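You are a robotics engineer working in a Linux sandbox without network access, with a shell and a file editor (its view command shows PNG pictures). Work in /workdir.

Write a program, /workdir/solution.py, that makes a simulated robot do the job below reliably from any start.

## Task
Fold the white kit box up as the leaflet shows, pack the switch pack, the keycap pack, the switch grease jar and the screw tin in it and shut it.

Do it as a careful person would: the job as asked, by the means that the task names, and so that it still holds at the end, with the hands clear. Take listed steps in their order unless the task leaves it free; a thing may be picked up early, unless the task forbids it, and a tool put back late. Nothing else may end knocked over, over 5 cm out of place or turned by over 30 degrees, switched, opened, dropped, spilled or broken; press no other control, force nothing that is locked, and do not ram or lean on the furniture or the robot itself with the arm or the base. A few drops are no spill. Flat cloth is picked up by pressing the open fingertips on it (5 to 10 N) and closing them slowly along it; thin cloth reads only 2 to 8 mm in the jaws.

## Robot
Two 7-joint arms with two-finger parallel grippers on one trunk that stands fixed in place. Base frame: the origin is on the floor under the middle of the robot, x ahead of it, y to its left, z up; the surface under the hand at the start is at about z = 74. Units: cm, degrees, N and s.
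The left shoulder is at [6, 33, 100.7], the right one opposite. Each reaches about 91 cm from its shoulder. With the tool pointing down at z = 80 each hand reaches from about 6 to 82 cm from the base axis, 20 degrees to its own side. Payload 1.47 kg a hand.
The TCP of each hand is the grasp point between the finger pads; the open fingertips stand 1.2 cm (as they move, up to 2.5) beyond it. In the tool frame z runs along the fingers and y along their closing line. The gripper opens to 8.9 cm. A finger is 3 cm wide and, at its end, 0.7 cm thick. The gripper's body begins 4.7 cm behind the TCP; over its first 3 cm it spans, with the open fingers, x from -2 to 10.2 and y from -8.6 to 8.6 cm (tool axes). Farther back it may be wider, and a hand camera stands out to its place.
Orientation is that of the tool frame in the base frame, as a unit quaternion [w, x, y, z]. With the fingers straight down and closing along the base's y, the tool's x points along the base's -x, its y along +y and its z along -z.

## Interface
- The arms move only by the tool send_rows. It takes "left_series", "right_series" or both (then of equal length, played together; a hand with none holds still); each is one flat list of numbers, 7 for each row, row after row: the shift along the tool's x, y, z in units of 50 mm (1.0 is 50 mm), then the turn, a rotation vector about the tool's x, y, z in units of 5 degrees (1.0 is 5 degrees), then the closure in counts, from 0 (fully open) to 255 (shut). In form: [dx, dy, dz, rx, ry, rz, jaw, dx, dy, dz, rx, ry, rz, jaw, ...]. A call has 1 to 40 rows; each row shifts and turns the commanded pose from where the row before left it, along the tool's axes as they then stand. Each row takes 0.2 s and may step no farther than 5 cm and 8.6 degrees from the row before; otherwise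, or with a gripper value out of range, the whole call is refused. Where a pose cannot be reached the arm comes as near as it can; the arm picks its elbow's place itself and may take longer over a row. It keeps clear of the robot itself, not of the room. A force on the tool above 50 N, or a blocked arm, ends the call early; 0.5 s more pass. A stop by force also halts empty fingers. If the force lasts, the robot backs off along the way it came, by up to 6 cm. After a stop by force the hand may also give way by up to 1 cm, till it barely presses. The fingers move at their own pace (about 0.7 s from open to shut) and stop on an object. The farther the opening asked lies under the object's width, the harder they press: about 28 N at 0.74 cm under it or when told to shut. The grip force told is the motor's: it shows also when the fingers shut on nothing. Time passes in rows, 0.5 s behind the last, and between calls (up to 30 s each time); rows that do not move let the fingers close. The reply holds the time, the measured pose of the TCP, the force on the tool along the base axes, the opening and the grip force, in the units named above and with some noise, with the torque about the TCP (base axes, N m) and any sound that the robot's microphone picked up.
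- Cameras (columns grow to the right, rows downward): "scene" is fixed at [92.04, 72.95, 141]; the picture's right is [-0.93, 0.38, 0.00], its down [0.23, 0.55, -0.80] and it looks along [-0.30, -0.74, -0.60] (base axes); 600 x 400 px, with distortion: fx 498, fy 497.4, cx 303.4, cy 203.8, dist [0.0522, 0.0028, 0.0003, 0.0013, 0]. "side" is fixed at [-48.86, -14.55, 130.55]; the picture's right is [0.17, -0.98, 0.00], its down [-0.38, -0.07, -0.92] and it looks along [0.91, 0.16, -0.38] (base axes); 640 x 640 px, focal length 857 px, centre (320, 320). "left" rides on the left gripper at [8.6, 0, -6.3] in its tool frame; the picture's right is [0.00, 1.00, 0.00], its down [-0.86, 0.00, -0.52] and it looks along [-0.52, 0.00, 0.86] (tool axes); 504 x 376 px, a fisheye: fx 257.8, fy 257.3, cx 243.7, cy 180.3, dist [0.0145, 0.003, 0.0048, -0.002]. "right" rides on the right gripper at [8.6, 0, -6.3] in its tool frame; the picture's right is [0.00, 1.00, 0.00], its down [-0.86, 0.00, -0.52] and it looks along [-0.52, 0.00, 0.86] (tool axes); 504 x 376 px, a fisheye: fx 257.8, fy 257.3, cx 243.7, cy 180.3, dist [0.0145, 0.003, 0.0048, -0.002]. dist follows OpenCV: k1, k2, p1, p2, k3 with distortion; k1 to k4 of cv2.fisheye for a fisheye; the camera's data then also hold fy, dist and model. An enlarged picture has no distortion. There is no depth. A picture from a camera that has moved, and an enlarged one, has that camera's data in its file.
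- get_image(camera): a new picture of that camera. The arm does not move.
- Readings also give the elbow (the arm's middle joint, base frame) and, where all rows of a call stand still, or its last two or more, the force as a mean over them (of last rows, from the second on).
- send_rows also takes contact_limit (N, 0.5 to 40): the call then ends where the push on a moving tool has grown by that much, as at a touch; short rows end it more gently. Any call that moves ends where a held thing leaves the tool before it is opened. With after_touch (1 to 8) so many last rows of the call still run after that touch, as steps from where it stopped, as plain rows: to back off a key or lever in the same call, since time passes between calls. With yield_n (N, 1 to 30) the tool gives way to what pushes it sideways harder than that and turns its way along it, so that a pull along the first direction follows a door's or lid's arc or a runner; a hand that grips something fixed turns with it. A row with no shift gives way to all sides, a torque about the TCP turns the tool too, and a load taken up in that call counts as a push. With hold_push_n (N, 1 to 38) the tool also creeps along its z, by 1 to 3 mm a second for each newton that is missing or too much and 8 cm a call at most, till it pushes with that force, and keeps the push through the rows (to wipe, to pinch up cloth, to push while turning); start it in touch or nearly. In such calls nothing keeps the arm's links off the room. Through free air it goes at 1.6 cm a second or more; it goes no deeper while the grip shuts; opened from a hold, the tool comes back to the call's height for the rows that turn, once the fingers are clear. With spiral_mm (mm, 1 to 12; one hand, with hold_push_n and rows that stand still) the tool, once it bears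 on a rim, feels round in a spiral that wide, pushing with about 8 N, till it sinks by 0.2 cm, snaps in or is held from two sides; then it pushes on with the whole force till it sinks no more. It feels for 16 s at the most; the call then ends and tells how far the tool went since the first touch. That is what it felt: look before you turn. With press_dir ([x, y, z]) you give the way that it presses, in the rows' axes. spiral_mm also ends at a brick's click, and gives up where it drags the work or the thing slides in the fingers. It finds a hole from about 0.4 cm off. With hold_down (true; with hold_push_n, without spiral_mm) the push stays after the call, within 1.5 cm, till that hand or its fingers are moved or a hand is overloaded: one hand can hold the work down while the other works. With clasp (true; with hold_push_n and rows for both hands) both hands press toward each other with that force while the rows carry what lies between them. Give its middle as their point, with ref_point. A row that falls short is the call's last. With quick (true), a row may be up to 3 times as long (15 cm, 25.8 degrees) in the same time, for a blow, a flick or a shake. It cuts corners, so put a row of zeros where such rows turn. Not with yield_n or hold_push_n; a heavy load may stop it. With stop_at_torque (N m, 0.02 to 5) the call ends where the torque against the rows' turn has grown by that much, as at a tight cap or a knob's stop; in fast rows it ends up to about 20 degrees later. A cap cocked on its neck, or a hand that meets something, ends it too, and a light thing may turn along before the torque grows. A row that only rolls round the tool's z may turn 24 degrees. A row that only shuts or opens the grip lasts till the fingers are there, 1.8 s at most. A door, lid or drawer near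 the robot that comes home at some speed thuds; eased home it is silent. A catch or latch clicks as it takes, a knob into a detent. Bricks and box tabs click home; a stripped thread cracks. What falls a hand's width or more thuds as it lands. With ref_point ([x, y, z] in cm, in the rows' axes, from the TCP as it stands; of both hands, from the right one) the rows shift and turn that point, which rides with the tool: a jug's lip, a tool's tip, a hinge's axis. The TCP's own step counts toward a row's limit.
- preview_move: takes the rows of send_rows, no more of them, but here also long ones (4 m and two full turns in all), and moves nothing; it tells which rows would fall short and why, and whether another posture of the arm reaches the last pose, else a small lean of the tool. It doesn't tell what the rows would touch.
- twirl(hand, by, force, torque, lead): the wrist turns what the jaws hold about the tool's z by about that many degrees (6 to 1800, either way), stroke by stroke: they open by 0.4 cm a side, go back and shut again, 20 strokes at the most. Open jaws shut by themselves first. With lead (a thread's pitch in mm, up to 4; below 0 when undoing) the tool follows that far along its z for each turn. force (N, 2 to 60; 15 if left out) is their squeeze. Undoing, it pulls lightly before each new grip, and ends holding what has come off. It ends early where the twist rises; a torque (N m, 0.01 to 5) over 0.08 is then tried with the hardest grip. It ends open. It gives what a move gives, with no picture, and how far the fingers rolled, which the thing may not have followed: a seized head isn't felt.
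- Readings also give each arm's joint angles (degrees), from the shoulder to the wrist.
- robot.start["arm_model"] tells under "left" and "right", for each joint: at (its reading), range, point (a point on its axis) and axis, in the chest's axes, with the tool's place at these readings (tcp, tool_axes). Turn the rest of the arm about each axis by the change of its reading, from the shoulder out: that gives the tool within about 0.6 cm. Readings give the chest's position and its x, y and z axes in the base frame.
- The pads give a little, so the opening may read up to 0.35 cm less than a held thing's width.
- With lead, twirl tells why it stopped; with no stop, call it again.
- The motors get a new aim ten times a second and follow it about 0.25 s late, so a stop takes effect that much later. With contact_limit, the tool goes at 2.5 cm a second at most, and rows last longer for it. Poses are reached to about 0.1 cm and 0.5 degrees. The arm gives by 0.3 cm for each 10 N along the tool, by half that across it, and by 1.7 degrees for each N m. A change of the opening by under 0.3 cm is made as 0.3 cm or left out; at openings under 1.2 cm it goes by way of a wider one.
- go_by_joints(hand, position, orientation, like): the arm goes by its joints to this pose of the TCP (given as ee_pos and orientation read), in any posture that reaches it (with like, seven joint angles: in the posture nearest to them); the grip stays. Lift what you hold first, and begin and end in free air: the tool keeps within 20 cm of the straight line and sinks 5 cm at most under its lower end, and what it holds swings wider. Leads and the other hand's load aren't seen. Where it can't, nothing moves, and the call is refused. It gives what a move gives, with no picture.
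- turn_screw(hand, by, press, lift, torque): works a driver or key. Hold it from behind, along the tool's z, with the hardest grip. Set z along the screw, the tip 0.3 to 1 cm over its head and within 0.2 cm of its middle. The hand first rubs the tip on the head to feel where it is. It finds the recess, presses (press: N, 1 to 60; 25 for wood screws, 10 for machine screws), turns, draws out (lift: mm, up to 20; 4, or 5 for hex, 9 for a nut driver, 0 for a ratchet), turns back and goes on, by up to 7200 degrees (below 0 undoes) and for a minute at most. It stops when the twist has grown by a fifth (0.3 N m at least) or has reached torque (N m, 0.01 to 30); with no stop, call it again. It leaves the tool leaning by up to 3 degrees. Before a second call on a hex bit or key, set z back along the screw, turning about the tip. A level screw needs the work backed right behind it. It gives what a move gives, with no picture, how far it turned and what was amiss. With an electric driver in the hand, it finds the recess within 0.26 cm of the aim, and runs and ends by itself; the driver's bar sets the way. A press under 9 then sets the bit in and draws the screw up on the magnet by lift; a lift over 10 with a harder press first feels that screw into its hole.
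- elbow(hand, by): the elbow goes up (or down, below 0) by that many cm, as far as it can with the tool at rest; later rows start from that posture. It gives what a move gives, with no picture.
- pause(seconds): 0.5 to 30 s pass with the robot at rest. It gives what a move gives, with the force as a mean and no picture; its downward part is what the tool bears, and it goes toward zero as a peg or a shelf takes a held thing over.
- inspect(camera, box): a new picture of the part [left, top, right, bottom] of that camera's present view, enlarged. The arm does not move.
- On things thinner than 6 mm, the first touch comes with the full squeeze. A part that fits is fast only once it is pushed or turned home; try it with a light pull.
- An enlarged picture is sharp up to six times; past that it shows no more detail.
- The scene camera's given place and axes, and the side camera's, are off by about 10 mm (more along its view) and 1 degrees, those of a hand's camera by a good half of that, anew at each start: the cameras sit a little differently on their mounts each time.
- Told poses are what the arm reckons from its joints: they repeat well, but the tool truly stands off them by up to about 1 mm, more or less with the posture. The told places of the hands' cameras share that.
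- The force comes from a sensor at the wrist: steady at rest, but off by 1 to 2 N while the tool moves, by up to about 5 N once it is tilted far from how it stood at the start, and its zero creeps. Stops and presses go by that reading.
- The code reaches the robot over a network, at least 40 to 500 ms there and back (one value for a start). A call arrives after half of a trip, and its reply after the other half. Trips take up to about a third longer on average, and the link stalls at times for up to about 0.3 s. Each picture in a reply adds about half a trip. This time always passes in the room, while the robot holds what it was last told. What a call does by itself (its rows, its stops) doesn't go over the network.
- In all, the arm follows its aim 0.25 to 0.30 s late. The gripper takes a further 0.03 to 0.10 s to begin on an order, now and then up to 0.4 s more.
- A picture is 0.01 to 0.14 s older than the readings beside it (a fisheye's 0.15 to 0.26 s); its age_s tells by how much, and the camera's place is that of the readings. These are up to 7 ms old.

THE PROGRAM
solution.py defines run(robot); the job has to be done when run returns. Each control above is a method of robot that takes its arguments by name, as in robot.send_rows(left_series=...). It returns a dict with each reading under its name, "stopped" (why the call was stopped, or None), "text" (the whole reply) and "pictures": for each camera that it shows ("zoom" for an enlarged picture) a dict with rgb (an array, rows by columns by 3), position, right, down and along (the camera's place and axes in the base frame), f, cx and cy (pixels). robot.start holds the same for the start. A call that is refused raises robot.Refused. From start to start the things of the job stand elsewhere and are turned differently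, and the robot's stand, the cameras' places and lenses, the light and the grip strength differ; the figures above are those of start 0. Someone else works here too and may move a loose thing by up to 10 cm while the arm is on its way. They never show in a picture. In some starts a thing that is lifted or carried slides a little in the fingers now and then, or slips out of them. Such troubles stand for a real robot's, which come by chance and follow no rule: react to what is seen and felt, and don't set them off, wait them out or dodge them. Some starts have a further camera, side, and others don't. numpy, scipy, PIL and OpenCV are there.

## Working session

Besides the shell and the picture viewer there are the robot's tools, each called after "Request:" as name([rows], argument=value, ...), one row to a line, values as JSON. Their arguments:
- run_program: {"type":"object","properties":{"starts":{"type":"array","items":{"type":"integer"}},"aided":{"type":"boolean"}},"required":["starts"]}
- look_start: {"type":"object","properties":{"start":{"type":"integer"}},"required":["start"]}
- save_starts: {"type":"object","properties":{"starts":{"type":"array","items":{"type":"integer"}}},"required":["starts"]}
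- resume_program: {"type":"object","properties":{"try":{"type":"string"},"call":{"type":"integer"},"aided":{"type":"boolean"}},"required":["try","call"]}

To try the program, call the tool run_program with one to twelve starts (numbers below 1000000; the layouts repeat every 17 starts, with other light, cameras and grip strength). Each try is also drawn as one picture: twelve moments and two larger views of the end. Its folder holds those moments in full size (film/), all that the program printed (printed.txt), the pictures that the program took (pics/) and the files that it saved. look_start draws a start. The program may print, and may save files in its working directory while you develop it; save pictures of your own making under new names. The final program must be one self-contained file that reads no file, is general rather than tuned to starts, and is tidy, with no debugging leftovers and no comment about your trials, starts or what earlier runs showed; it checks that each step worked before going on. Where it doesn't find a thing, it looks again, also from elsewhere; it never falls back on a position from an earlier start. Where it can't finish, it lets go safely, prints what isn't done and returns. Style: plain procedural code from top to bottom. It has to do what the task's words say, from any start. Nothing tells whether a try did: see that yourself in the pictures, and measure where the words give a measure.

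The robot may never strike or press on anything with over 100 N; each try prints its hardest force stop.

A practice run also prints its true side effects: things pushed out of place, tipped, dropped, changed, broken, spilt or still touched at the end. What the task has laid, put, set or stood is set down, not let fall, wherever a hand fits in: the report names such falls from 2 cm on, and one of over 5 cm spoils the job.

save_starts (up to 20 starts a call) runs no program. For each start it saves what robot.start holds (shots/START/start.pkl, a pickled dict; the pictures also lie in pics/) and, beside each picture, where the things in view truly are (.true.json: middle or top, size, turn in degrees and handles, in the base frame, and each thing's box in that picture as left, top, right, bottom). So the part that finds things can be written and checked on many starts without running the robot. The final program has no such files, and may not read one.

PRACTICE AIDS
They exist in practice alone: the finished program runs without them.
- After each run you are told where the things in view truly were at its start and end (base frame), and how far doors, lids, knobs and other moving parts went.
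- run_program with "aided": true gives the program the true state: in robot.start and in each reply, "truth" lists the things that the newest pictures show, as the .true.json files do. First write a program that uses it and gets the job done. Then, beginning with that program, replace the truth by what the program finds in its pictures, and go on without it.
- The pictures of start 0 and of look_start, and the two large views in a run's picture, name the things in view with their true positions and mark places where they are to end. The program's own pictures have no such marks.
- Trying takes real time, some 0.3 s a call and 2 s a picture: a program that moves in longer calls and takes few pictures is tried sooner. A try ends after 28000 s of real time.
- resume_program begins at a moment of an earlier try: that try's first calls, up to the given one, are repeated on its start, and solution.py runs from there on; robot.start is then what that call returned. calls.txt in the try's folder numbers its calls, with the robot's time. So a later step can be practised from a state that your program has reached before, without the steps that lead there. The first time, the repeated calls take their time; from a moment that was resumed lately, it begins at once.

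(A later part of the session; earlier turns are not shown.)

Request:
run_program(starts=[1,2,6,8,11,13,14,15], aided=true)

```text
start 1: the program crashed; ended at 10 s after 6 calls; force stops 0; side effects: none; picture: runs/044_start1/film.png
truly, at the start (base frame, cm): white kit box middle [57.2, -13.8, 74.1], turned -135.0 degrees; switch pack middle [80.0, 8.3, 74.9], turned -21.0 degrees; white kit box inside top [57.3, -13.9, 74.3], turned -135.0 degrees; keycap pack middle [66.4, 7.5, 74.8], turned 141.0 degrees; switch grease jar middle [86.8, 14.8, 75.0], turned -174.0 degrees; screw tin middle [75.9, -1.9, 74.8], turned -38.0 degrees; white kit box right front ear middle [42.1, -16.5, 74.1], turned to -0.0 degrees (shut 90.0, open 0.0); white kit box right side middle [48.3, -22.7, 74.1], turned to 0.0 degrees (shut 90.0, open 0.0); white kit box front wall middle [51.1, -7.7, 74.1], turned to -0.0 degrees (shut 90.0, open 0.0); white kit box wall top middle [49.2, -5.8, 74.1], turned to -0.0 degrees (shut 90.0, open 0.0); white kit box right back ear middle [54.3, -28.7, 74.1], turned to 0.0 degrees (shut 90.0, open 0.0); white kit box inner wall middle [47.3, -3.9, 74.1], turned to -0.0 degrees (shut 90.0, open 0.0); white kit box back wall middle [63.2, -19.9, 74.1], turned to -0.0 degrees (shut 90.0, open 0.0); white kit box right lid wing middle [61.0, -33.9, 74.1], turned to 0.0 degrees (shut 90.0, open 0.0); white kit box left front ear middle [59.9, 1.3, 74.1], turned to -0.0 degrees (shut 90.0, open 0.0); white kit box lid middle [68.9, -25.6, 74.1], turned to -0.0 degrees (shut 90.0, open 0.0)
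truly, at the end (base frame, cm): white kit box middle [57.2, -13.8, 74.1], turned -135.0 degrees; switch pack middle [80.0, 8.3, 74.9], turned -21.0 degrees; white kit box inside top [57.3, -13.9, 74.3], turned -135.0 degrees; keycap pack middle [66.4, 7.5, 74.8], turned 141.0 degrees; switch grease jar middle [86.8, 14.8, 75.0], turned -174.0 degrees; screw tin middle [75.9, -1.9, 74.8], turned -38.0 degrees; white kit box back wall middle [63.2, -19.9, 74.1], turned to -0.0 degrees (shut 90.0, open 0.0); white kit box left side middle [66.1, -4.9, 74.1], turned to 0.0 degrees (shut 90.0, open 0.0); white kit box left back ear middle [72.1, -11.0, 74.1], turned to 0.0 degrees (shut 90.0, open 0.0); white kit box front wall middle [51.1, -7.7, 74.1], turned to -0.0 degrees (shut 90.0, open 0.0); white kit box lid middle [68.9, -25.6, 74.1], turned to -0.0 degrees (shut 90.0, open 0.0); white kit box right side middle [48.3, -22.7, 74.1], turned to 0.0 degrees (shut 90.0, open 0.0); white kit box right back ear middle [54.3, -28.7, 74.1], turned to 0.0 degrees (shut 90.0, open 0.0); white kit box wall top middle [49.2, -5.8, 74.1], turned to -0.0 degrees (shut 90.0, open 0.0); white kit box left lid wing middle [77.2, -17.7, 74.1], turned to 0.0 degrees (shut 90.0, open 0.0); white kit box left front ear middle [59.9, 1.3, 74.1], turned to -0.0 degrees (shut 90.0, open 0.0)
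truly, parts that move: white kit box right front ear turns from 90 (shut) to 0 (open) degrees: -0 at the start, -0 to -0 on the way, -0 at the end; white kit box right side turns from 90 (shut) to 0 (open) degrees: 0 at the start, 0 to 0 on the way, 0 at the end; white kit box front wall turns from 90 (shut) to 0 (open) degrees: -0 at the start, -0 to -0 on the way, -0 at the end; white kit box wall top turns from 90 (shut) to 0 (open) degrees: -0 at the start, -0 to -0 on the way, -0 at the end; white kit box right back ear turns from 90 (shut) to 0 (open) degrees: 0 at the start, 0 to 0 on the way, 0 at the end; white kit box inner wall turns from 90 (shut) to 0 (open) degrees: -0 at the start, -0 to -0 on the way, -0 at the end; white kit box back wall turns from 90 (shut) to 0 (open) degrees: -0 at the start, -0 to -0 on the way, -0 at the end; white kit box right lid wing turns from 90 (shut) to 0 (open) degrees: 0 at the start, 0 to 0 on the way, 0 at the end
Traceback (most recent call last):
  File "solution.py", line 253, in run
    travel('right',pose(p,-UP,c),20); pic('right',f'r{k}')
                                      ~~~^^^^^^^^^^^^^^^^^
  File "solution.py", line 249, in pic
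    move(h,[S.aim[h]]); r=robot.get_image(camera=h); print(tag,h,r['time_s'],r[h+'_joint angles'],file=out)
                                                                 ~^^^^^^^^^^
KeyError: 'time_s'

start 2: the program crashed; ended at 10 s after 6 calls; force stops 0; side effects: none; picture: runs/044_start2/film.png
truly, at the start (base frame, cm): white kit box middle [57.3, -11.8, 74.1], turned -138.0 degrees; switch pack middle [71.5, 8.6, 74.9], turned -114.0 degrees; white kit box inside top [57.4, -11.9, 74.3], turned -138.0 degrees; keycap pack middle [82.2, 7.6, 74.8], turned -113.0 degrees; switch grease jar middle [74.4, 0.8, 75.0], turned 104.0 degrees; screw tin middle [76.6, 17.5, 74.8], turned -41.0 degrees; white kit box right back ear middle [53.7, -26.5, 74.1], turned to 0.0 degrees (shut 90.0, open 0.0); white kit box right side middle [48.0, -20.2, 74.1], turned to 0.0 degrees (shut 90.0, open 0.0); white kit box right lid wing middle [60.1, -32.0, 74.1], turned to 0.0 degrees (shut 90.0, open 0.0); white kit box right front ear middle [42.1, -13.7, 74.1], turned to -0.0 degrees (shut 90.0, open 0.0); white kit box back wall middle [63.1, -18.2, 74.1], turned to -0.0 degrees (shut 90.0, open 0.0); white kit box lid middle [68.4, -24.2, 74.1], turned to -0.0 degrees (shut 90.0, open 0.0); white kit box inner wall middle [47.9, -1.4, 74.1], turned to -0.0 degrees (shut 90.0, open 0.0); white kit box front wall middle [51.6, -5.4, 74.1], turned to -0.0 degrees (shut 90.0, open 0.0); white kit box wall top middle [49.7, -3.4, 74.1], turned to -0.0 degrees (shut 90.0, open 0.0); white kit box lid flap middle [73.5, -29.8, 74.1], turned to 0.0 degrees (shut 90.0, open 0.0)
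truly, at the end (base frame, cm): white kit box middle [57.3, -11.8, 74.1], turned -138.0 degrees; switch pack middle [71.5, 8.6, 74.9], turned -114.0 degrees; white kit box inside top [57.4, -11.9, 74.3], turned -138.0 degrees; keycap pack middle [82.2, 7.6, 74.8], turned -113.0 degrees; switch grease jar middle [74.4, 0.8, 75.0], turned 104.0 degrees; screw tin middle [76.6, 17.5, 74.8], turned -41.0 degrees; white kit box back wall middle [63.1, -18.2, 74.1], turned to -0.0 degrees (shut 90.0, open 0.0); white kit box left side middle [66.7, -3.4, 74.1], turned to 0.0 degrees (shut 90.0, open 0.0); white kit box left back ear middle [72.3, -9.8, 74.1], turned to 0.0 degrees (shut 90.0, open 0.0); white kit box lid middle [68.4, -24.2, 74.1], turned to -0.0 degrees (shut 90.0, open 0.0); white kit box front wall middle [51.6, -5.4, 74.1], turned to -0.0 degrees (shut 90.0, open 0.0); white kit box right side middle [48.0, -20.2, 74.1], turned to 0.0 degrees (shut 90.0, open 0.0); white kit box right back ear middle [53.7, -26.5, 74.1], turned to 0.0 degrees (shut 90.0, open 0.0); white kit box wall top middle [49.7, -3.4, 74.1], turned to -0.0 degrees (shut 90.0, open 0.0); white kit box left lid wing middle [77.1, -16.7, 74.1], turned to 0.0 degrees (shut 90.0, open 0.0); white kit box left front ear middle [60.8, 3.1, 74.1], turned to -0.0 degrees (shut 90.0, open 0.0)
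truly, parts that move: white kit box right back ear turns from 90 (shut) to 0 (open) degrees: 0 at the start, 0 to 0 on the way, 0 at the end; white kit box right side turns from 90 (shut) to 0 (open) degrees: 0 at the start, 0 to 0 on the way, 0 at the end; white kit box right lid wing turns from 90 (shut) to 0 (open) degrees: 0 at the start, 0 to 0 on the way, 0 at the end; white kit box right front ear turns from 90 (shut) to 0 (open) degrees: -0 at the start, -0 to -0 on the way, -0 at the end; white kit box back wall turns from 90 (shut) to 0 (open) degrees: -0 at the start, -0 to -0 on the way, -0 at the end; white kit box lid turns from 90 (shut) to 0 (open) degrees: -0 at the start, -0 to -0 on the way, -0 at the end; white kit box inner wall turns from 90 (shut) to 0 (open) degrees: -0 at the start, -0 to -0 on the way, -0 at the end; white kit box front wall turns from 90 (shut) to 0 (open) degrees: -0 at the start, -0 to -0 on the way, -0 at the end
Traceback (most recent call last):
  File "solution.py", line 253, in run
    travel('right',pose(p,-UP,c),20); pic('right',f'r{k}')
                                      ~~~^^^^^^^^^^^^^^^^^
  File "solution.py", line 249, in pic
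    move(h,[S.aim[h]]); r=robot.get_image(camera=h); print(tag,h,r['time_s'],r[h+'_joint angles'],file=out)
                                                                 ~^^^^^^^^^^
KeyError: 'time_s'

start 6: the program crashed; ended at 11 s after 6 calls; force stops 0; side effects: none; picture: runs/044_start6/film.png
truly, at the start (base frame, cm): white kit box middle [41.3, -9.1, 74.1], turned -146.0 degrees; switch pack middle [59.9, 1.9, 74.9], turned -106.0 degrees; white kit box inside top [41.4, -9.3, 74.3], turned -146.0 degrees; keycap pack middle [59.5, 16.7, 74.8], turned -156.0 degrees; switch grease jar middle [55.4, 9.7, 75.0], turned -143.0 degrees; screw tin middle [71.2, 14.5, 74.8], turned -84.0 degrees; white kit box back wall middle [46.1, -16.2, 74.1], turned to -0.0 degrees (shut 90.0, open 0.0); white kit box right back ear middle [35.7, -23.2, 74.1], turned to 0.0 degrees (shut 90.0, open 0.0); white kit box right lid wing middle [41.3, -29.5, 74.1], turned to 0.0 degrees (shut 90.0, open 0.0); white kit box lid middle [50.6, -22.9, 74.1], turned to -0.0 degrees (shut 90.0, open 0.0); white kit box right side middle [30.9, -16.2, 74.1], turned to 0.0 degrees (shut 90.0, open 0.0); white kit box left front ear middle [46.8, 5.2, 74.1], turned to -0.0 degrees (shut 90.0, open 0.0); white kit box lid flap middle [54.9, -29.2, 74.1], turned to 0.0 degrees (shut 90.0, open 0.0); white kit box left back ear middle [56.5, -9.1, 74.1], turned to 0.0 degrees (shut 90.0, open 0.0); white kit box front wall middle [36.5, -2.0, 74.1], turned to -0.0 degrees (shut 90.0, open 0.0); white kit box left lid wing middle [60.3, -16.7, 74.1], turned to 0.0 degrees (shut 90.0, open 0.0)
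truly, at the end (base frame, cm): white kit box middle [41.3, -9.1, 74.1], turned -146.0 degrees; switch pack middle [59.9, 1.9, 74.9], turned -106.0 degrees; white kit box inside top [41.4, -9.3, 74.3], turned -146.0 degrees; keycap pack middle [59.5, 16.7, 74.8], turned -156.0 degrees; switch grease jar middle [55.4, 9.7, 75.0], turned -143.0 degrees; screw tin middle [71.2, 14.5, 74.8], turned -84.0 degrees; white kit box back wall middle [46.1, -16.2, 74.1], turned to -0.0 degrees (shut 90.0, open 0.0); white kit box left side middle [51.7, -2.1, 74.1], turned to 0.0 degrees (shut 90.0, open 0.0); white kit box left back ear middle [56.5, -9.1, 74.1], turned to 0.0 degrees (shut 90.0, open 0.0); white kit box front wall middle [36.5, -2.0, 74.1], turned to -0.0 degrees (shut 90.0, open 0.0); white kit box lid middle [50.6, -22.9, 74.1], turned to -0.0 degrees (shut 90.0, open 0.0); white kit box right side middle [30.9, -16.2, 74.1], turned to 0.0 degrees (shut 90.0, open 0.0); white kit box right back ear middle [35.7, -23.2, 74.1], turned to 0.0 degrees (shut 90.0, open 0.0); white kit box wall top middle [34.9, 0.2, 74.1], turned to -0.0 degrees (shut 90.0, open 0.0); white kit box left lid wing middle [60.3, -16.7, 74.1], turned to 0.0 degrees (shut 90.0, open 0.0); white kit box left front ear middle [46.8, 5.2, 74.1], turned to -0.0 degrees (shut 90.0, open 0.0)
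truly, parts that move: white kit box back wall turns from 90 (shut) to 0 (open) degrees: -0 at the start, -0 to -0 on the way, -0 at the end; white kit box right back ear turns from 90 (shut) to 0 (open) degrees: 0 at the start, 0 to 0 on the way, 0 at the end; white kit box right lid wing turns from 90 (shut) to 0 (open) degrees: 0 at the start, 0 to 0 on the way, 0 at the end; white kit box lid turns from 90 (shut) to 0 (open) degrees: -0 at the start, -0 to -0 on the way, -0 at the end; white kit box right side turns from 90 (shut) to 0 (open) degrees: 0 at the start, 0 to 0 on the way, 0 at the end; white kit box left front ear turns from 90 (shut) to 0 (open) degrees: -0 at the start, -0 to -0 on the way, -0 at the end; white kit box lid flap turns from 90 (shut) to 0 (open) degrees: 0 at the start, 0 to 0 on the way, 0 at the end; white kit box left back ear turns from 90 (shut) to 0 (open) degrees: 0 at the start, 0 to 0 on the way, 0 at the end
Traceback (most recent call last):
  File "solution.py", line 253, in run
    travel('right',pose(p,-UP,c),20); pic('right',f'r{k}')
                                      ~~~^^^^^^^^^^^^^^^^^
  File "solution.py", line 249, in pic
    move(h,[S.aim[h]]); r=robot.get_image(camera=h); print(tag,h,r['time_s'],r[h+'_joint angles'],file=out)
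                                                                 ~^^^^^^^^^^
KeyError: 'time_s'

start 8: the program crashed; ended at 11 s after 6 calls; force stops 0; side effects: none; picture: runs/044_start8/film.png
truly, at the start (base frame, cm): white kit box middle [50.3, -27.3, 74.1], turned -149.0 degrees; switch pack middle [65.8, -13.8, 74.9], turned 46.0 degrees; white kit box inside top [50.3, -27.5, 74.3], turned -149.0 degrees; keycap pack middle [80.5, -1.3, 74.8], turned -22.0 degrees; switch grease jar middle [61.8, -1.2, 75.0], turned 152.0 degrees; screw tin middle [68.3, -5.1, 74.8], turned 82.0 degrees; white kit box inner wall middle [43.0, -15.3, 74.1], turned to -0.0 degrees (shut 90.0, open 0.0); white kit box left front ear middle [56.5, -13.4, 74.1], turned to -0.0 degrees (shut 90.0, open 0.0); white kit box wall top middle [44.4, -17.6, 74.1], turned to -0.0 degrees (shut 90.0, open 0.0); white kit box front wall middle [45.8, -20.0, 74.1], turned to -0.0 degrees (shut 90.0, open 0.0); white kit box right front ear middle [35.0, -26.3, 74.1], turned to -0.0 degrees (shut 90.0, open 0.0); white kit box right side middle [39.5, -33.8, 74.1], turned to 0.0 degrees (shut 90.0, open 0.0); white kit box back wall middle [54.7, -34.7, 74.1], turned to -0.0 degrees (shut 90.0, open 0.0); white kit box right back ear middle [43.9, -41.1, 74.1], turned to 0.0 degrees (shut 90.0, open 0.0); white kit box left side middle [61.0, -20.8, 74.1], turned to 0.0 degrees (shut 90.0, open 0.0); white kit box left back ear middle [65.4, -28.1, 74.1], turned to 0.0 degrees (shut 90.0, open 0.0)
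truly, at the end (base frame, cm): white kit box middle [50.3, -27.3, 74.1], turned -149.0 degrees; switch pack middle [65.8, -13.8, 74.9], turned 46.0 degrees; white kit box inside top [50.3, -27.5, 74.3], turned -149.0 degrees; keycap pack middle [80.5, -1.3, 74.8], turned -22.0 degrees; switch grease jar middle [61.8, -1.2, 75.0], turned 152.0 degrees; screw tin middle [68.3, -5.1, 74.8], turned 82.0 degrees; white kit box back wall middle [54.7, -34.7, 74.1], turned to -0.0 degrees (shut 90.0, open 0.0); white kit box left side middle [61.0, -20.8, 74.1], turned to 0.0 degrees (shut 90.0, open 0.0); white kit box left back ear middle [65.4, -28.1, 74.1], turned to 0.0 degrees (shut 90.0, open 0.0); white kit box front wall middle [45.8, -20.0, 74.1], turned to -0.0 degrees (shut 90.0, open 0.0); white kit box lid middle [58.9, -41.6, 74.1], turned to -0.0 degrees (shut 90.0, open 0.0); white kit box right side middle [39.5, -33.8, 74.1], turned to 0.0 degrees (shut 90.0, open 0.0); white kit box right back ear middle [43.9, -41.1, 74.1], turned to 0.0 degrees (shut 90.0, open 0.0); white kit box wall top middle [44.4, -17.6, 74.1], turned to -0.0 degrees (shut 90.0, open 0.0); white kit box left lid wing middle [68.8, -35.9, 74.1], turned to 0.0 degrees (shut 90.0, open 0.0); white kit box left front ear middle [56.5, -13.4, 74.1], turned to -0.0 degrees (shut 90.0, open 0.0)
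truly, parts that move: white kit box inner wall turns from 90 (shut) to 0 (open) degrees: -0 at the start, -0 to -0 on the way, -0 at the end; white kit box left front ear turns from 90 (shut) to 0 (open) degrees: -0 at the start, -0 to -0 on the way, -0 at the end; white kit box wall top turns from 90 (shut) to 0 (open) degrees: -0 at the start, -0 to -0 on the way, -0 at the end; white kit box front wall turns from 90 (shut) to 0 (open) degrees: -0 at the start, -0 to -0 on the way, -0 at the end; white kit box right front ear turns from 90 (shut) to 0 (open) degrees: -0 at the start, -0 to -0 on the way, -0 at the end; white kit box right side turns from 90 (shut) to 0 (open) degrees: 0 at the start, 0 to 0 on the way, 0 at the end; white kit box back wall turns from 90 (shut) to 0 (open) degrees: -0 at the start, -0 to -0 on the way, -0 at the end; white kit box right back ear turns from 90 (shut) to 0 (open) degrees: 0 at the start, 0 to 0 on the way, 0 at the end
Traceback (most recent call last):
  File "solution.py", line 253, in run
    travel('right',pose(p,-UP,c),20); pic('right',f'r{k}')
                                      ~~~^^^^^^^^^^^^^^^^^
  File "solution.py", line 249, in pic
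    move(h,[S.aim[h]]); r=robot.get_image(camera=h); print(tag,h,r['time_s'],r[h+'_joint angles'],file=out)
                                                                 ~^^^^^^^^^^
KeyError: 'time_s'

start 11: the program crashed; ended at 10 s after 5 calls; force stops 0; side effects: none; picture: runs/044_start11/film.png
truly, at the start (base frame, cm): white kit box middle [52.7, -7.2, 74.1], turned -139.0 degrees; switch pack middle [65.8, 9.1, 74.9], turned -143.0 degrees; white kit box inside top [52.8, -7.3, 74.3], turned -139.0 degrees; keycap pack middle [67.2, 19.9, 74.8], turned -39.0 degrees; switch grease jar middle [60.6, 12.9, 75.0], turned -80.0 degrees; screw tin middle [54.8, 16.1, 74.8], turned -49.0 degrees; white kit box inner wall middle [43.6, 3.4, 74.1], turned to -0.0 degrees (shut 90.0, open 0.0); white kit box right front ear middle [37.5, -8.8, 74.1], turned to -0.0 degrees (shut 90.0, open 0.0); white kit box wall top middle [45.3, 1.4, 74.1], turned to -0.0 degrees (shut 90.0, open 0.0); white kit box right side middle [43.2, -15.4, 74.1], turned to 0.0 degrees (shut 90.0, open 0.0); white kit box left front ear middle [56.5, 7.6, 74.1], turned to -0.0 degrees (shut 90.0, open 0.0); white kit box front wall middle [47.1, -0.7, 74.1], turned to -0.0 degrees (shut 90.0, open 0.0); white kit box right back ear middle [48.8, -21.9, 74.1], turned to 0.0 degrees (shut 90.0, open 0.0); white kit box back wall middle [58.3, -13.7, 74.1], turned to -0.0 degrees (shut 90.0, open 0.0); white kit box left side middle [62.2, 1.0, 74.1], turned to 0.0 degrees (shut 90.0, open 0.0); white kit box right lid wing middle [55.1, -27.5, 74.1], turned to 0.0 degrees (shut 90.0, open 0.0)
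truly, at the end (base frame, cm): white kit box middle [52.7, -7.2, 74.1], turned -139.0 degrees; switch pack middle [65.8, 9.1, 74.9], turned -143.0 degrees; white kit box inside top [52.8, -7.3, 74.3], turned -139.0 degrees; keycap pack middle [67.2, 19.9, 74.8], turned -39.0 degrees; switch grease jar middle [60.6, 12.9, 75.0], turned -80.0 degrees; screw tin middle [54.8, 16.1, 74.8], turned -49.0 degrees; white kit box back wall middle [58.3, -13.7, 74.1], turned to -0.0 degrees (shut 90.0, open 0.0); white kit box left side middle [62.2, 1.0, 74.1], turned to 0.0 degrees (shut 90.0, open 0.0); white kit box left back ear middle [67.8, -5.5, 74.1], turned to 0.0 degrees (shut 90.0, open 0.0); white kit box front wall middle [47.1, -0.7, 74.1], turned to -0.0 degrees (shut 90.0, open 0.0); white kit box lid middle [63.6, -19.8, 74.1], turned to -0.0 degrees (shut 90.0, open 0.0); white kit box right side middle [43.2, -15.4, 74.1], turned to 0.0 degrees (shut 90.0, open 0.0); white kit box right back ear middle [48.8, -21.9, 74.1], turned to 0.0 degrees (shut 90.0, open 0.0); white kit box wall top middle [45.3, 1.4, 74.1], turned to -0.0 degrees (shut 90.0, open 0.0); white kit box left lid wing middle [72.4, -12.5, 74.1], turned to 0.0 degrees (shut 90.0, open 0.0); white kit box left front ear middle [56.5, 7.6, 74.1], turned to -0.0 degrees (shut 90.0, open 0.0)
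truly, parts that move: white kit box inner wall turns from 90 (shut) to 0 (open) degrees: -0 at the start, -0 to -0 on the way, -0 at the end; white kit box right front ear turns from 90 (shut) to 0 (open) degrees: -0 at the start, -0 to -0 on the way, -0 at the end; white kit box wall top turns from 90 (shut) to 0 (open) degrees: -0 at the start, -0 to -0 on the way, -0 at the end; white kit box right side turns from 90 (shut) to 0 (open) degrees: 0 at the start, 0 to 0 on the way, 0 at the end; white kit box left front ear turns from 90 (shut) to 0 (open) degrees: -0 at the start, -0 to -0 on the way, -0 at the end; white kit box front wall turns from 90 (shut) to 0 (open) degrees: -0 at the start, -0 to -0 on the way, -0 at the end; white kit box right back ear turns from 90 (shut) to 0 (open) degrees: 0 at the start, 0 to 0 on the way, 0 at the end; white kit box back wall turns from 90 (shut) to 0 (open) degrees: -0 at the start, -0 to -0 on the way, -0 at the end
Traceback (most recent call last):
  File "solution.py", line 253, in run
    travel('right',pose(p,-UP,c),20); pic('right',f'r{k}')
                                      ~~~^^^^^^^^^^^^^^^^^
  File "solution.py", line 249, in pic
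    move(h,[S.aim[h]]); r=robot.get_image(camera=h); print(tag,h,r['time_s'],r[h+'_joint angles'],file=out)
                                                                 ~^^^^^^^^^^
KeyError: 'time_s'

start 13: the program crashed; ended at 9 s after 6 calls; force stops 0; side effects: none; picture: runs/044_start13/film.png
truly, at the start (base frame, cm): white kit box middle [43.1, -17.9, 74.1], turned -80.0 degrees; switch pack middle [36.7, 7.1, 74.9], turned 129.0 degrees; white kit box inside top [43.3, -17.9, 74.3], turned -80.0 degrees; keycap pack middle [46.4, 5.8, 74.8], turned -97.0 degrees; switch grease jar middle [53.8, 22.8, 75.0], turned 82.0 degrees; screw tin middle [53.0, 5.3, 74.8], turned 20.0 degrees; white kit box front wall middle [34.6, -19.5, 74.1], turned to -0.0 degrees (shut 90.0, open 0.0); kit box leaflet middle [68.5, 20.9, 87.3], turned -89.0 degrees; white kit box wall top middle [32.0, -19.9, 74.1], turned to -0.0 degrees (shut 90.0, open 0.0); white kit box right side middle [45.4, -30.3, 74.1], turned to 0.0 degrees (shut 90.0, open 0.0); white kit box back wall middle [51.5, -16.3, 74.1], turned to -0.0 degrees (shut 90.0, open 0.0); white kit box inner wall middle [29.3, -20.4, 74.1], turned to -0.0 degrees (shut 90.0, open 0.0); white kit box right front ear middle [36.8, -31.8, 74.1], turned to -0.0 degrees (shut 90.0, open 0.0); white kit box right back ear middle [53.7, -28.7, 74.1], turned to 0.0 degrees (shut 90.0, open 0.0); white kit box left side middle [40.8, -5.5, 74.1], turned to 0.0 degrees (shut 90.0, open 0.0); white kit box left front ear middle [32.2, -7.1, 74.1], turned to -0.0 degrees (shut 90.0, open 0.0)
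truly, at the end (base frame, cm): white kit box middle [43.1, -17.9, 74.1], turned -80.0 degrees; switch pack middle [36.7, 7.1, 74.9], turned 129.0 degrees; white kit box inside top [43.3, -17.9, 74.3], turned -80.0 degrees; keycap pack middle [46.4, 5.8, 74.8], turned -97.0 degrees; switch grease jar middle [53.8, 22.8, 75.0], turned 82.0 degrees; screw tin middle [53.0, 5.3, 74.8], turned 20.0 degrees; white kit box back wall middle [51.5, -16.3, 74.1], turned to -0.0 degrees (shut 90.0, open 0.0); white kit box left side middle [40.8, -5.5, 74.1], turned to 0.0 degrees (shut 90.0, open 0.0); white kit box left back ear middle [49.2, -4.0, 74.1], turned to 0.0 degrees (shut 90.0, open 0.0); white kit box front wall middle [34.6, -19.5, 74.1], turned to -0.0 degrees (shut 90.0, open 0.0); white kit box lid middle [59.4, -14.9, 74.1], turned to -0.0 degrees (shut 90.0, open 0.0); white kit box right side middle [45.4, -30.3, 74.1], turned to 0.0 degrees (shut 90.0, open 0.0); white kit box right back ear middle [53.7, -28.7, 74.1], turned to 0.0 degrees (shut 90.0, open 0.0); white kit box wall top middle [32.0, -19.9, 74.1], turned to -0.0 degrees (shut 90.0, open 0.0); white kit box left lid wing middle [57.6, -3.6, 74.1], turned to 0.0 degrees (shut 90.0, open 0.0); white kit box left front ear middle [32.2, -7.1, 74.1], turned to -0.0 degrees (shut 90.0, open 0.0)
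truly, parts that move: white kit box front wall turns from 90 (shut) to 0 (open) degrees: -0 at the start, -0 to -0 on the way, -0 at the end; white kit box wall top turns from 90 (shut) to 0 (open) degrees: -0 at the start, -0 to -0 on the way, -0 at the end; white kit box right side turns from 90 (shut) to 0 (open) degrees: 0 at the start, 0 to 0 on the way, 0 at the end; white kit box back wall turns from 90 (shut) to 0 (open) degrees: -0 at the start, -0 to -0 on the way, -0 at the end; white kit box inner wall turns from 90 (shut) to 0 (open) degrees: -0 at the start, -0 to -0 on the way, -0 at the end; white kit box right front ear turns from 90 (shut) to 0 (open) degrees: -0 at the start, -0 to -0 on the way, -0 at the end; white kit box right back ear turns from 90 (shut) to 0 (open) degrees: 0 at the start, 0 to 0 on the way, 0 at the end; white kit box left side turns from 90 (shut) to 0 (open) degrees: 0 at the start, 0 to 0 on the way, 0 at the end
Traceback (most recent call last):
  File "solution.py", line 253, in run
    travel('right',pose(p,-UP,c),20); pic('right',f'r{k}')
                                      ~~~^^^^^^^^^^^^^^^^^
  File "solution.py", line 249, in pic
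    move(h,[S.aim[h]]); r=robot.get_image(camera=h); print(tag,h,r['time_s'],r[h+'_joint angles'],file=out)
                                                                 ~^^^^^^^^^^
KeyError: 'time_s'

start 14: the program crashed; ended at 10 s after 5 calls; force stops 0; side effects: none; picture: runs/044_start14/film.png
truly, at the start (base frame, cm): white kit box middle [57.4, -11.5, 74.1], turned -135.0 degrees; switch pack middle [72.0, 15.6, 74.9], turned -156.0 degrees; white kit box inside top [57.5, -11.6, 74.3], turned -135.0 degrees; keycap pack middle [82.7, 13.5, 74.8], turned -166.0 degrees; switch grease jar middle [71.7, 5.4, 75.0], turned -75.0 degrees; screw tin middle [76.3, 22.5, 74.8], turned -79.0 degrees; white kit box right front ear middle [42.3, -14.2, 74.1], turned to -0.0 degrees (shut 90.0, open 0.0); white kit box left front ear middle [60.0, 3.6, 74.1], turned to -0.0 degrees (shut 90.0, open 0.0); white kit box right side middle [48.5, -20.4, 74.1], turned to 0.0 degrees (shut 90.0, open 0.0); white kit box right back ear middle [54.5, -26.4, 74.1], turned to 0.0 degrees (shut 90.0, open 0.0); white kit box front wall middle [51.3, -5.4, 74.1], turned to -0.0 degrees (shut 90.0, open 0.0); white kit box wall top middle [49.3, -3.5, 74.1], turned to -0.0 degrees (shut 90.0, open 0.0); white kit box inner wall middle [47.4, -1.6, 74.1], turned to -0.0 degrees (shut 90.0, open 0.0); white kit box left side middle [66.2, -2.6, 74.1], turned to 0.0 degrees (shut 90.0, open 0.0); white kit box back wall middle [63.4, -17.6, 74.1], turned to -0.0 degrees (shut 90.0, open 0.0); white kit box right lid wing middle [61.2, -31.5, 74.1], turned to 0.0 degrees (shut 90.0, open 0.0)
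truly, at the end (base frame, cm): white kit box middle [57.4, -11.5, 74.1], turned -135.0 degrees; switch pack middle [72.0, 15.6, 74.9], turned -156.0 degrees; white kit box inside top [57.5, -11.6, 74.3], turned -135.0 degrees; keycap pack middle [82.7, 13.5, 74.8], turned -166.0 degrees; switch grease jar middle [71.7, 5.4, 75.0], turned -75.0 degrees; screw tin middle [76.3, 22.5, 74.8], turned -79.0 degrees; white kit box back wall middle [63.4, -17.6, 74.1], turned to -0.0 degrees (shut 90.0, open 0.0); white kit box left side middle [66.2, -2.6, 74.1], turned to 0.0 degrees (shut 90.0, open 0.0); white kit box left back ear middle [72.2, -8.6, 74.1], turned to 0.0 degrees (shut 90.0, open 0.0); white kit box lid middle [69.1, -23.2, 74.1], turned to -0.0 degrees (shut 90.0, open 0.0); white kit box front wall middle [51.3, -5.4, 74.1], turned to -0.0 degrees (shut 90.0, open 0.0); white kit box right side middle [48.5, -20.4, 74.1], turned to 0.0 degrees (shut 90.0, open 0.0); white kit box right back ear middle [54.5, -26.4, 74.1], turned to 0.0 degrees (shut 90.0, open 0.0); white kit box wall top middle [49.3, -3.5, 74.1], turned to -0.0 degrees (shut 90.0, open 0.0); white kit box left lid wing middle [77.4, -15.3, 74.1], turned to 0.0 degrees (shut 90.0, open 0.0); white kit box left front ear middle [60.0, 3.6, 74.1], turned to -0.0 degrees (shut 90.0, open 0.0)
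truly, parts that move: white kit box right front ear turns from 90 (shut) to 0 (open) degrees: -0 at the start, -0 to -0 on the way, -0 at the end; white kit box left front ear turns from 90 (shut) to 0 (open) degrees: -0 at the start, -0 to -0 on the way, -0 at the end; white kit box right side turns from 90 (shut) to 0 (open) degrees: 0 at the start, 0 to 0 on the way, 0 at the end; white kit box right back ear turns from 90 (shut) to 0 (open) degrees: 0 at the start, 0 to 0 on the way, 0 at the end; white kit box front wall turns from 90 (shut) to 0 (open) degrees: -0 at the start, -0 to -0 on the way, -0 at the end; white kit box wall top turns from 90 (shut) to 0 (open) degrees: -0 at the start, -0 to -0 on the way, -0 at the end; white kit box inner wall turns from 90 (shut) to 0 (open) degrees: -0 at the start, -0 to -0 on the way, -0 at the end; white kit box left side turns from 90 (shut) to 0 (open) degrees: 0 at the start, 0 to 0 on the way, 0 at the end
Traceback (most recent call last):
  File "solution.py", line 253, in run
    travel('right',pose(p,-UP,c),20); pic('right',f'r{k}')
                                      ~~~^^^^^^^^^^^^^^^^^
  File "solution.py", line 249, in pic
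    move(h,[S.aim[h]]); r=robot.get_image(camera=h); print(tag,h,r['time_s'],r[h+'_joint angles'],file=out)
                                                                 ~^^^^^^^^^^
KeyError: 'time_s'

start 15: the program crashed; ended at 12 s after 6 calls; force stops 0; side effects: none; picture: runs/044_start15/film.png
truly, at the start (base frame, cm): white kit box middle [55.5, -7.6, 74.1], turned -157.0 degrees; switch pack middle [74.5, 23.6, 74.9], turned 94.0 degrees; white kit box inside top [55.6, -7.8, 74.3], turned -157.0 degrees; keycap pack middle [82.1, 11.1, 74.8], turned -25.0 degrees; switch grease jar middle [75.4, 7.6, 75.0], turned -103.0 degrees; screw tin middle [91.0, 22.0, 74.8], turned 138.0 degrees; white kit box right side middle [43.9, -12.6, 74.1], turned to 0.0 degrees (shut 90.0, open 0.0); white kit box right back ear middle [47.3, -20.4, 74.1], turned to 0.0 degrees (shut 90.0, open 0.0); white kit box right front ear middle [40.5, -4.6, 74.1], turned to -0.0 degrees (shut 90.0, open 0.0); white kit box right lid wing middle [51.7, -27.7, 74.1], turned to 0.0 degrees (shut 90.0, open 0.0); white kit box back wall middle [58.9, -15.5, 74.1], turned to -0.0 degrees (shut 90.0, open 0.0); white kit box front wall middle [52.1, 0.3, 74.1], turned to -0.0 degrees (shut 90.0, open 0.0); white kit box wall top middle [51.0, 2.8, 74.1], turned to -0.0 degrees (shut 90.0, open 0.0); white kit box lid middle [62.1, -22.9, 74.1], turned to -0.0 degrees (shut 90.0, open 0.0); white kit box inner wall middle [49.9, 5.2, 74.1], turned to -0.0 degrees (shut 90.0, open 0.0); white kit box lid flap middle [65.1, -29.9, 74.1], turned to 0.0 degrees (shut 90.0, open 0.0)
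truly, at the end (base frame, cm): white kit box middle [55.5, -7.6, 74.1], turned -157.0 degrees; switch pack middle [74.5, 23.6, 74.9], turned 94.0 degrees; white kit box inside top [55.6, -7.8, 74.3], turned -157.0 degrees; keycap pack middle [82.1, 11.1, 74.8], turned -25.0 degrees; switch grease jar middle [75.4, 7.6, 75.0], turned -103.0 degrees; screw tin middle [91.0, 22.0, 74.8], turned 138.0 degrees; white kit box back wall middle [58.9, -15.5, 74.1], turned to -0.0 degrees (shut 90.0, open 0.0); white kit box left side middle [67.0, -2.6, 74.1], turned to 0.0 degrees (shut 90.0, open 0.0); white kit box left back ear middle [70.4, -10.5, 74.1], turned to 0.0 degrees (shut 90.0, open 0.0); white kit box front wall middle [52.1, 0.3, 74.1], turned to -0.0 degrees (shut 90.0, open 0.0); white kit box lid middle [62.1, -22.9, 74.1], turned to -0.0 degrees (shut 90.0, open 0.0); white kit box right side middle [43.9, -12.6, 74.1], turned to 0.0 degrees (shut 90.0, open 0.0); white kit box right back ear middle [47.3, -20.4, 74.1], turned to 0.0 degrees (shut 90.0, open 0.0); white kit box wall top middle [51.0, 2.8, 74.1], turned to -0.0 degrees (shut 90.0, open 0.0); white kit box left lid wing middle [72.7, -18.6, 74.1], turned to 0.0 degrees (shut 90.0, open 0.0); white kit box left front ear middle [63.6, 5.4, 74.1], turned to -0.0 degrees (shut 90.0, open 0.0)
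truly, parts that move: white kit box right side turns from 90 (shut) to 0 (open) degrees: 0 at the start, 0 to 0 on the way, 0 at the end; white kit box right back ear turns from 90 (shut) to 0 (open) degrees: 0 at the start, 0 to 0 on the way, 0 at the end; white kit box right front ear turns from 90 (shut) to 0 (open) degrees: -0 at the start, -0 to -0 on the way, -0 at the end; white kit box right lid wing turns from 90 (shut) to 0 (open) degrees: 0 at the start, 0 to 0 on the way, 0 at the end; white kit box back wall turns from 90 (shut) to 0 (open) degrees: -0 at the start, -0 to -0 on the way, -0 at the end; white kit box front wall turns from 90 (shut) to 0 (open) degrees: -0 at the start, -0 to -0 on the way, -0 at the end; white kit box wall top turns from 90 (shut) to 0 (open) degrees: -0 at the start, -0 to -0 on the way, -0 at the end; white kit box lid turns from 90 (shut) to 0 (open) degrees: -0 at the start, -0 to -0 on the way, -0 at the end
Traceback (most recent call last):
  File "solution.py", line 253, in run
    travel('right',pose(p,-UP,c),20); pic('right',f'r{k}')
                                      ~~~^^^^^^^^^^^^^^^^^
  File "solution.py", line 249, in pic
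    move(h,[S.aim[h]]); r=robot.get_image(camera=h); print(tag,h,r['time_s'],r[h+'_joint angles'],file=out)
                                                                 ~^^^^^^^^^^
KeyError: 'time_s'
```

```bash
cd /workdir; ls runs | tail -8; for d in runs/04[4-9]* runs/05*; do echo $d; cat $d/log.txt; done | cut -c1-90 | head -48; ls runs/044*/pics
```

```text
044_start1
044_start11
044_start13
044_start14
044_start15
044_start2
044_start6
044_start8
runs/044_start1
runs/044_start11
runs/044_start13
runs/044_start14
runs/044_start15
runs/044_start2
runs/044_start6
runs/044_start8
runs/05*
runs/044_start1/pics:
000_left.json
000_left.png
000_right.json
000_right.png
000_scene.json
000_scene.png
000_side.json
000_side.png
007_right.json
007_right.png

runs/044_start11/pics:
000_left.json
000_left.png
000_right.json
000_right.png
000_scene.json
000_scene.png
000_side.json
000_side.png
006_right.json
006_right.png

runs/044_start13/pics:
000_left.json
000_left.png
000_right.json
000_right.png
000_scene.json
000_scene.png
000_side.json
000_side.png
007_right.json
007_right.png

runs/044_start14/pics:
000_left.json
000_left.png
000_right.json
000_right.png
000_scene.json
000_scene.png
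000_side.json
000_side.png
006_right.json
006_right.png

runs/044_start15/pics:
000_left.json
000_left.png
000_right.json
000_right.png
000_scene.json
000_scene.png
000_side.json
000_side.png
007_right.json
007_right.png

runs/044_start2/pics:
000_left.json
000_left.png
000_right.json
000_right.png
000_scene.json
000_scene.png
000_side.json
000_side.png
007_right.json
007_right.png

runs/044_start6/pics:
000_left.json
000_left.png
000_right.json
000_right.png
000_scene.json
000_scene.png
000_side.json
000_side.png
007_right.json
007_right.png

runs/044_start8/pics:
000_left.json
000_left.png
000_right.json
000_right.png
000_scene.json
000_scene.png
000_side.json
000_side.png
007_right.json
007_right.pngcat: 'runs/05*/log.txt': No such file or directory
```

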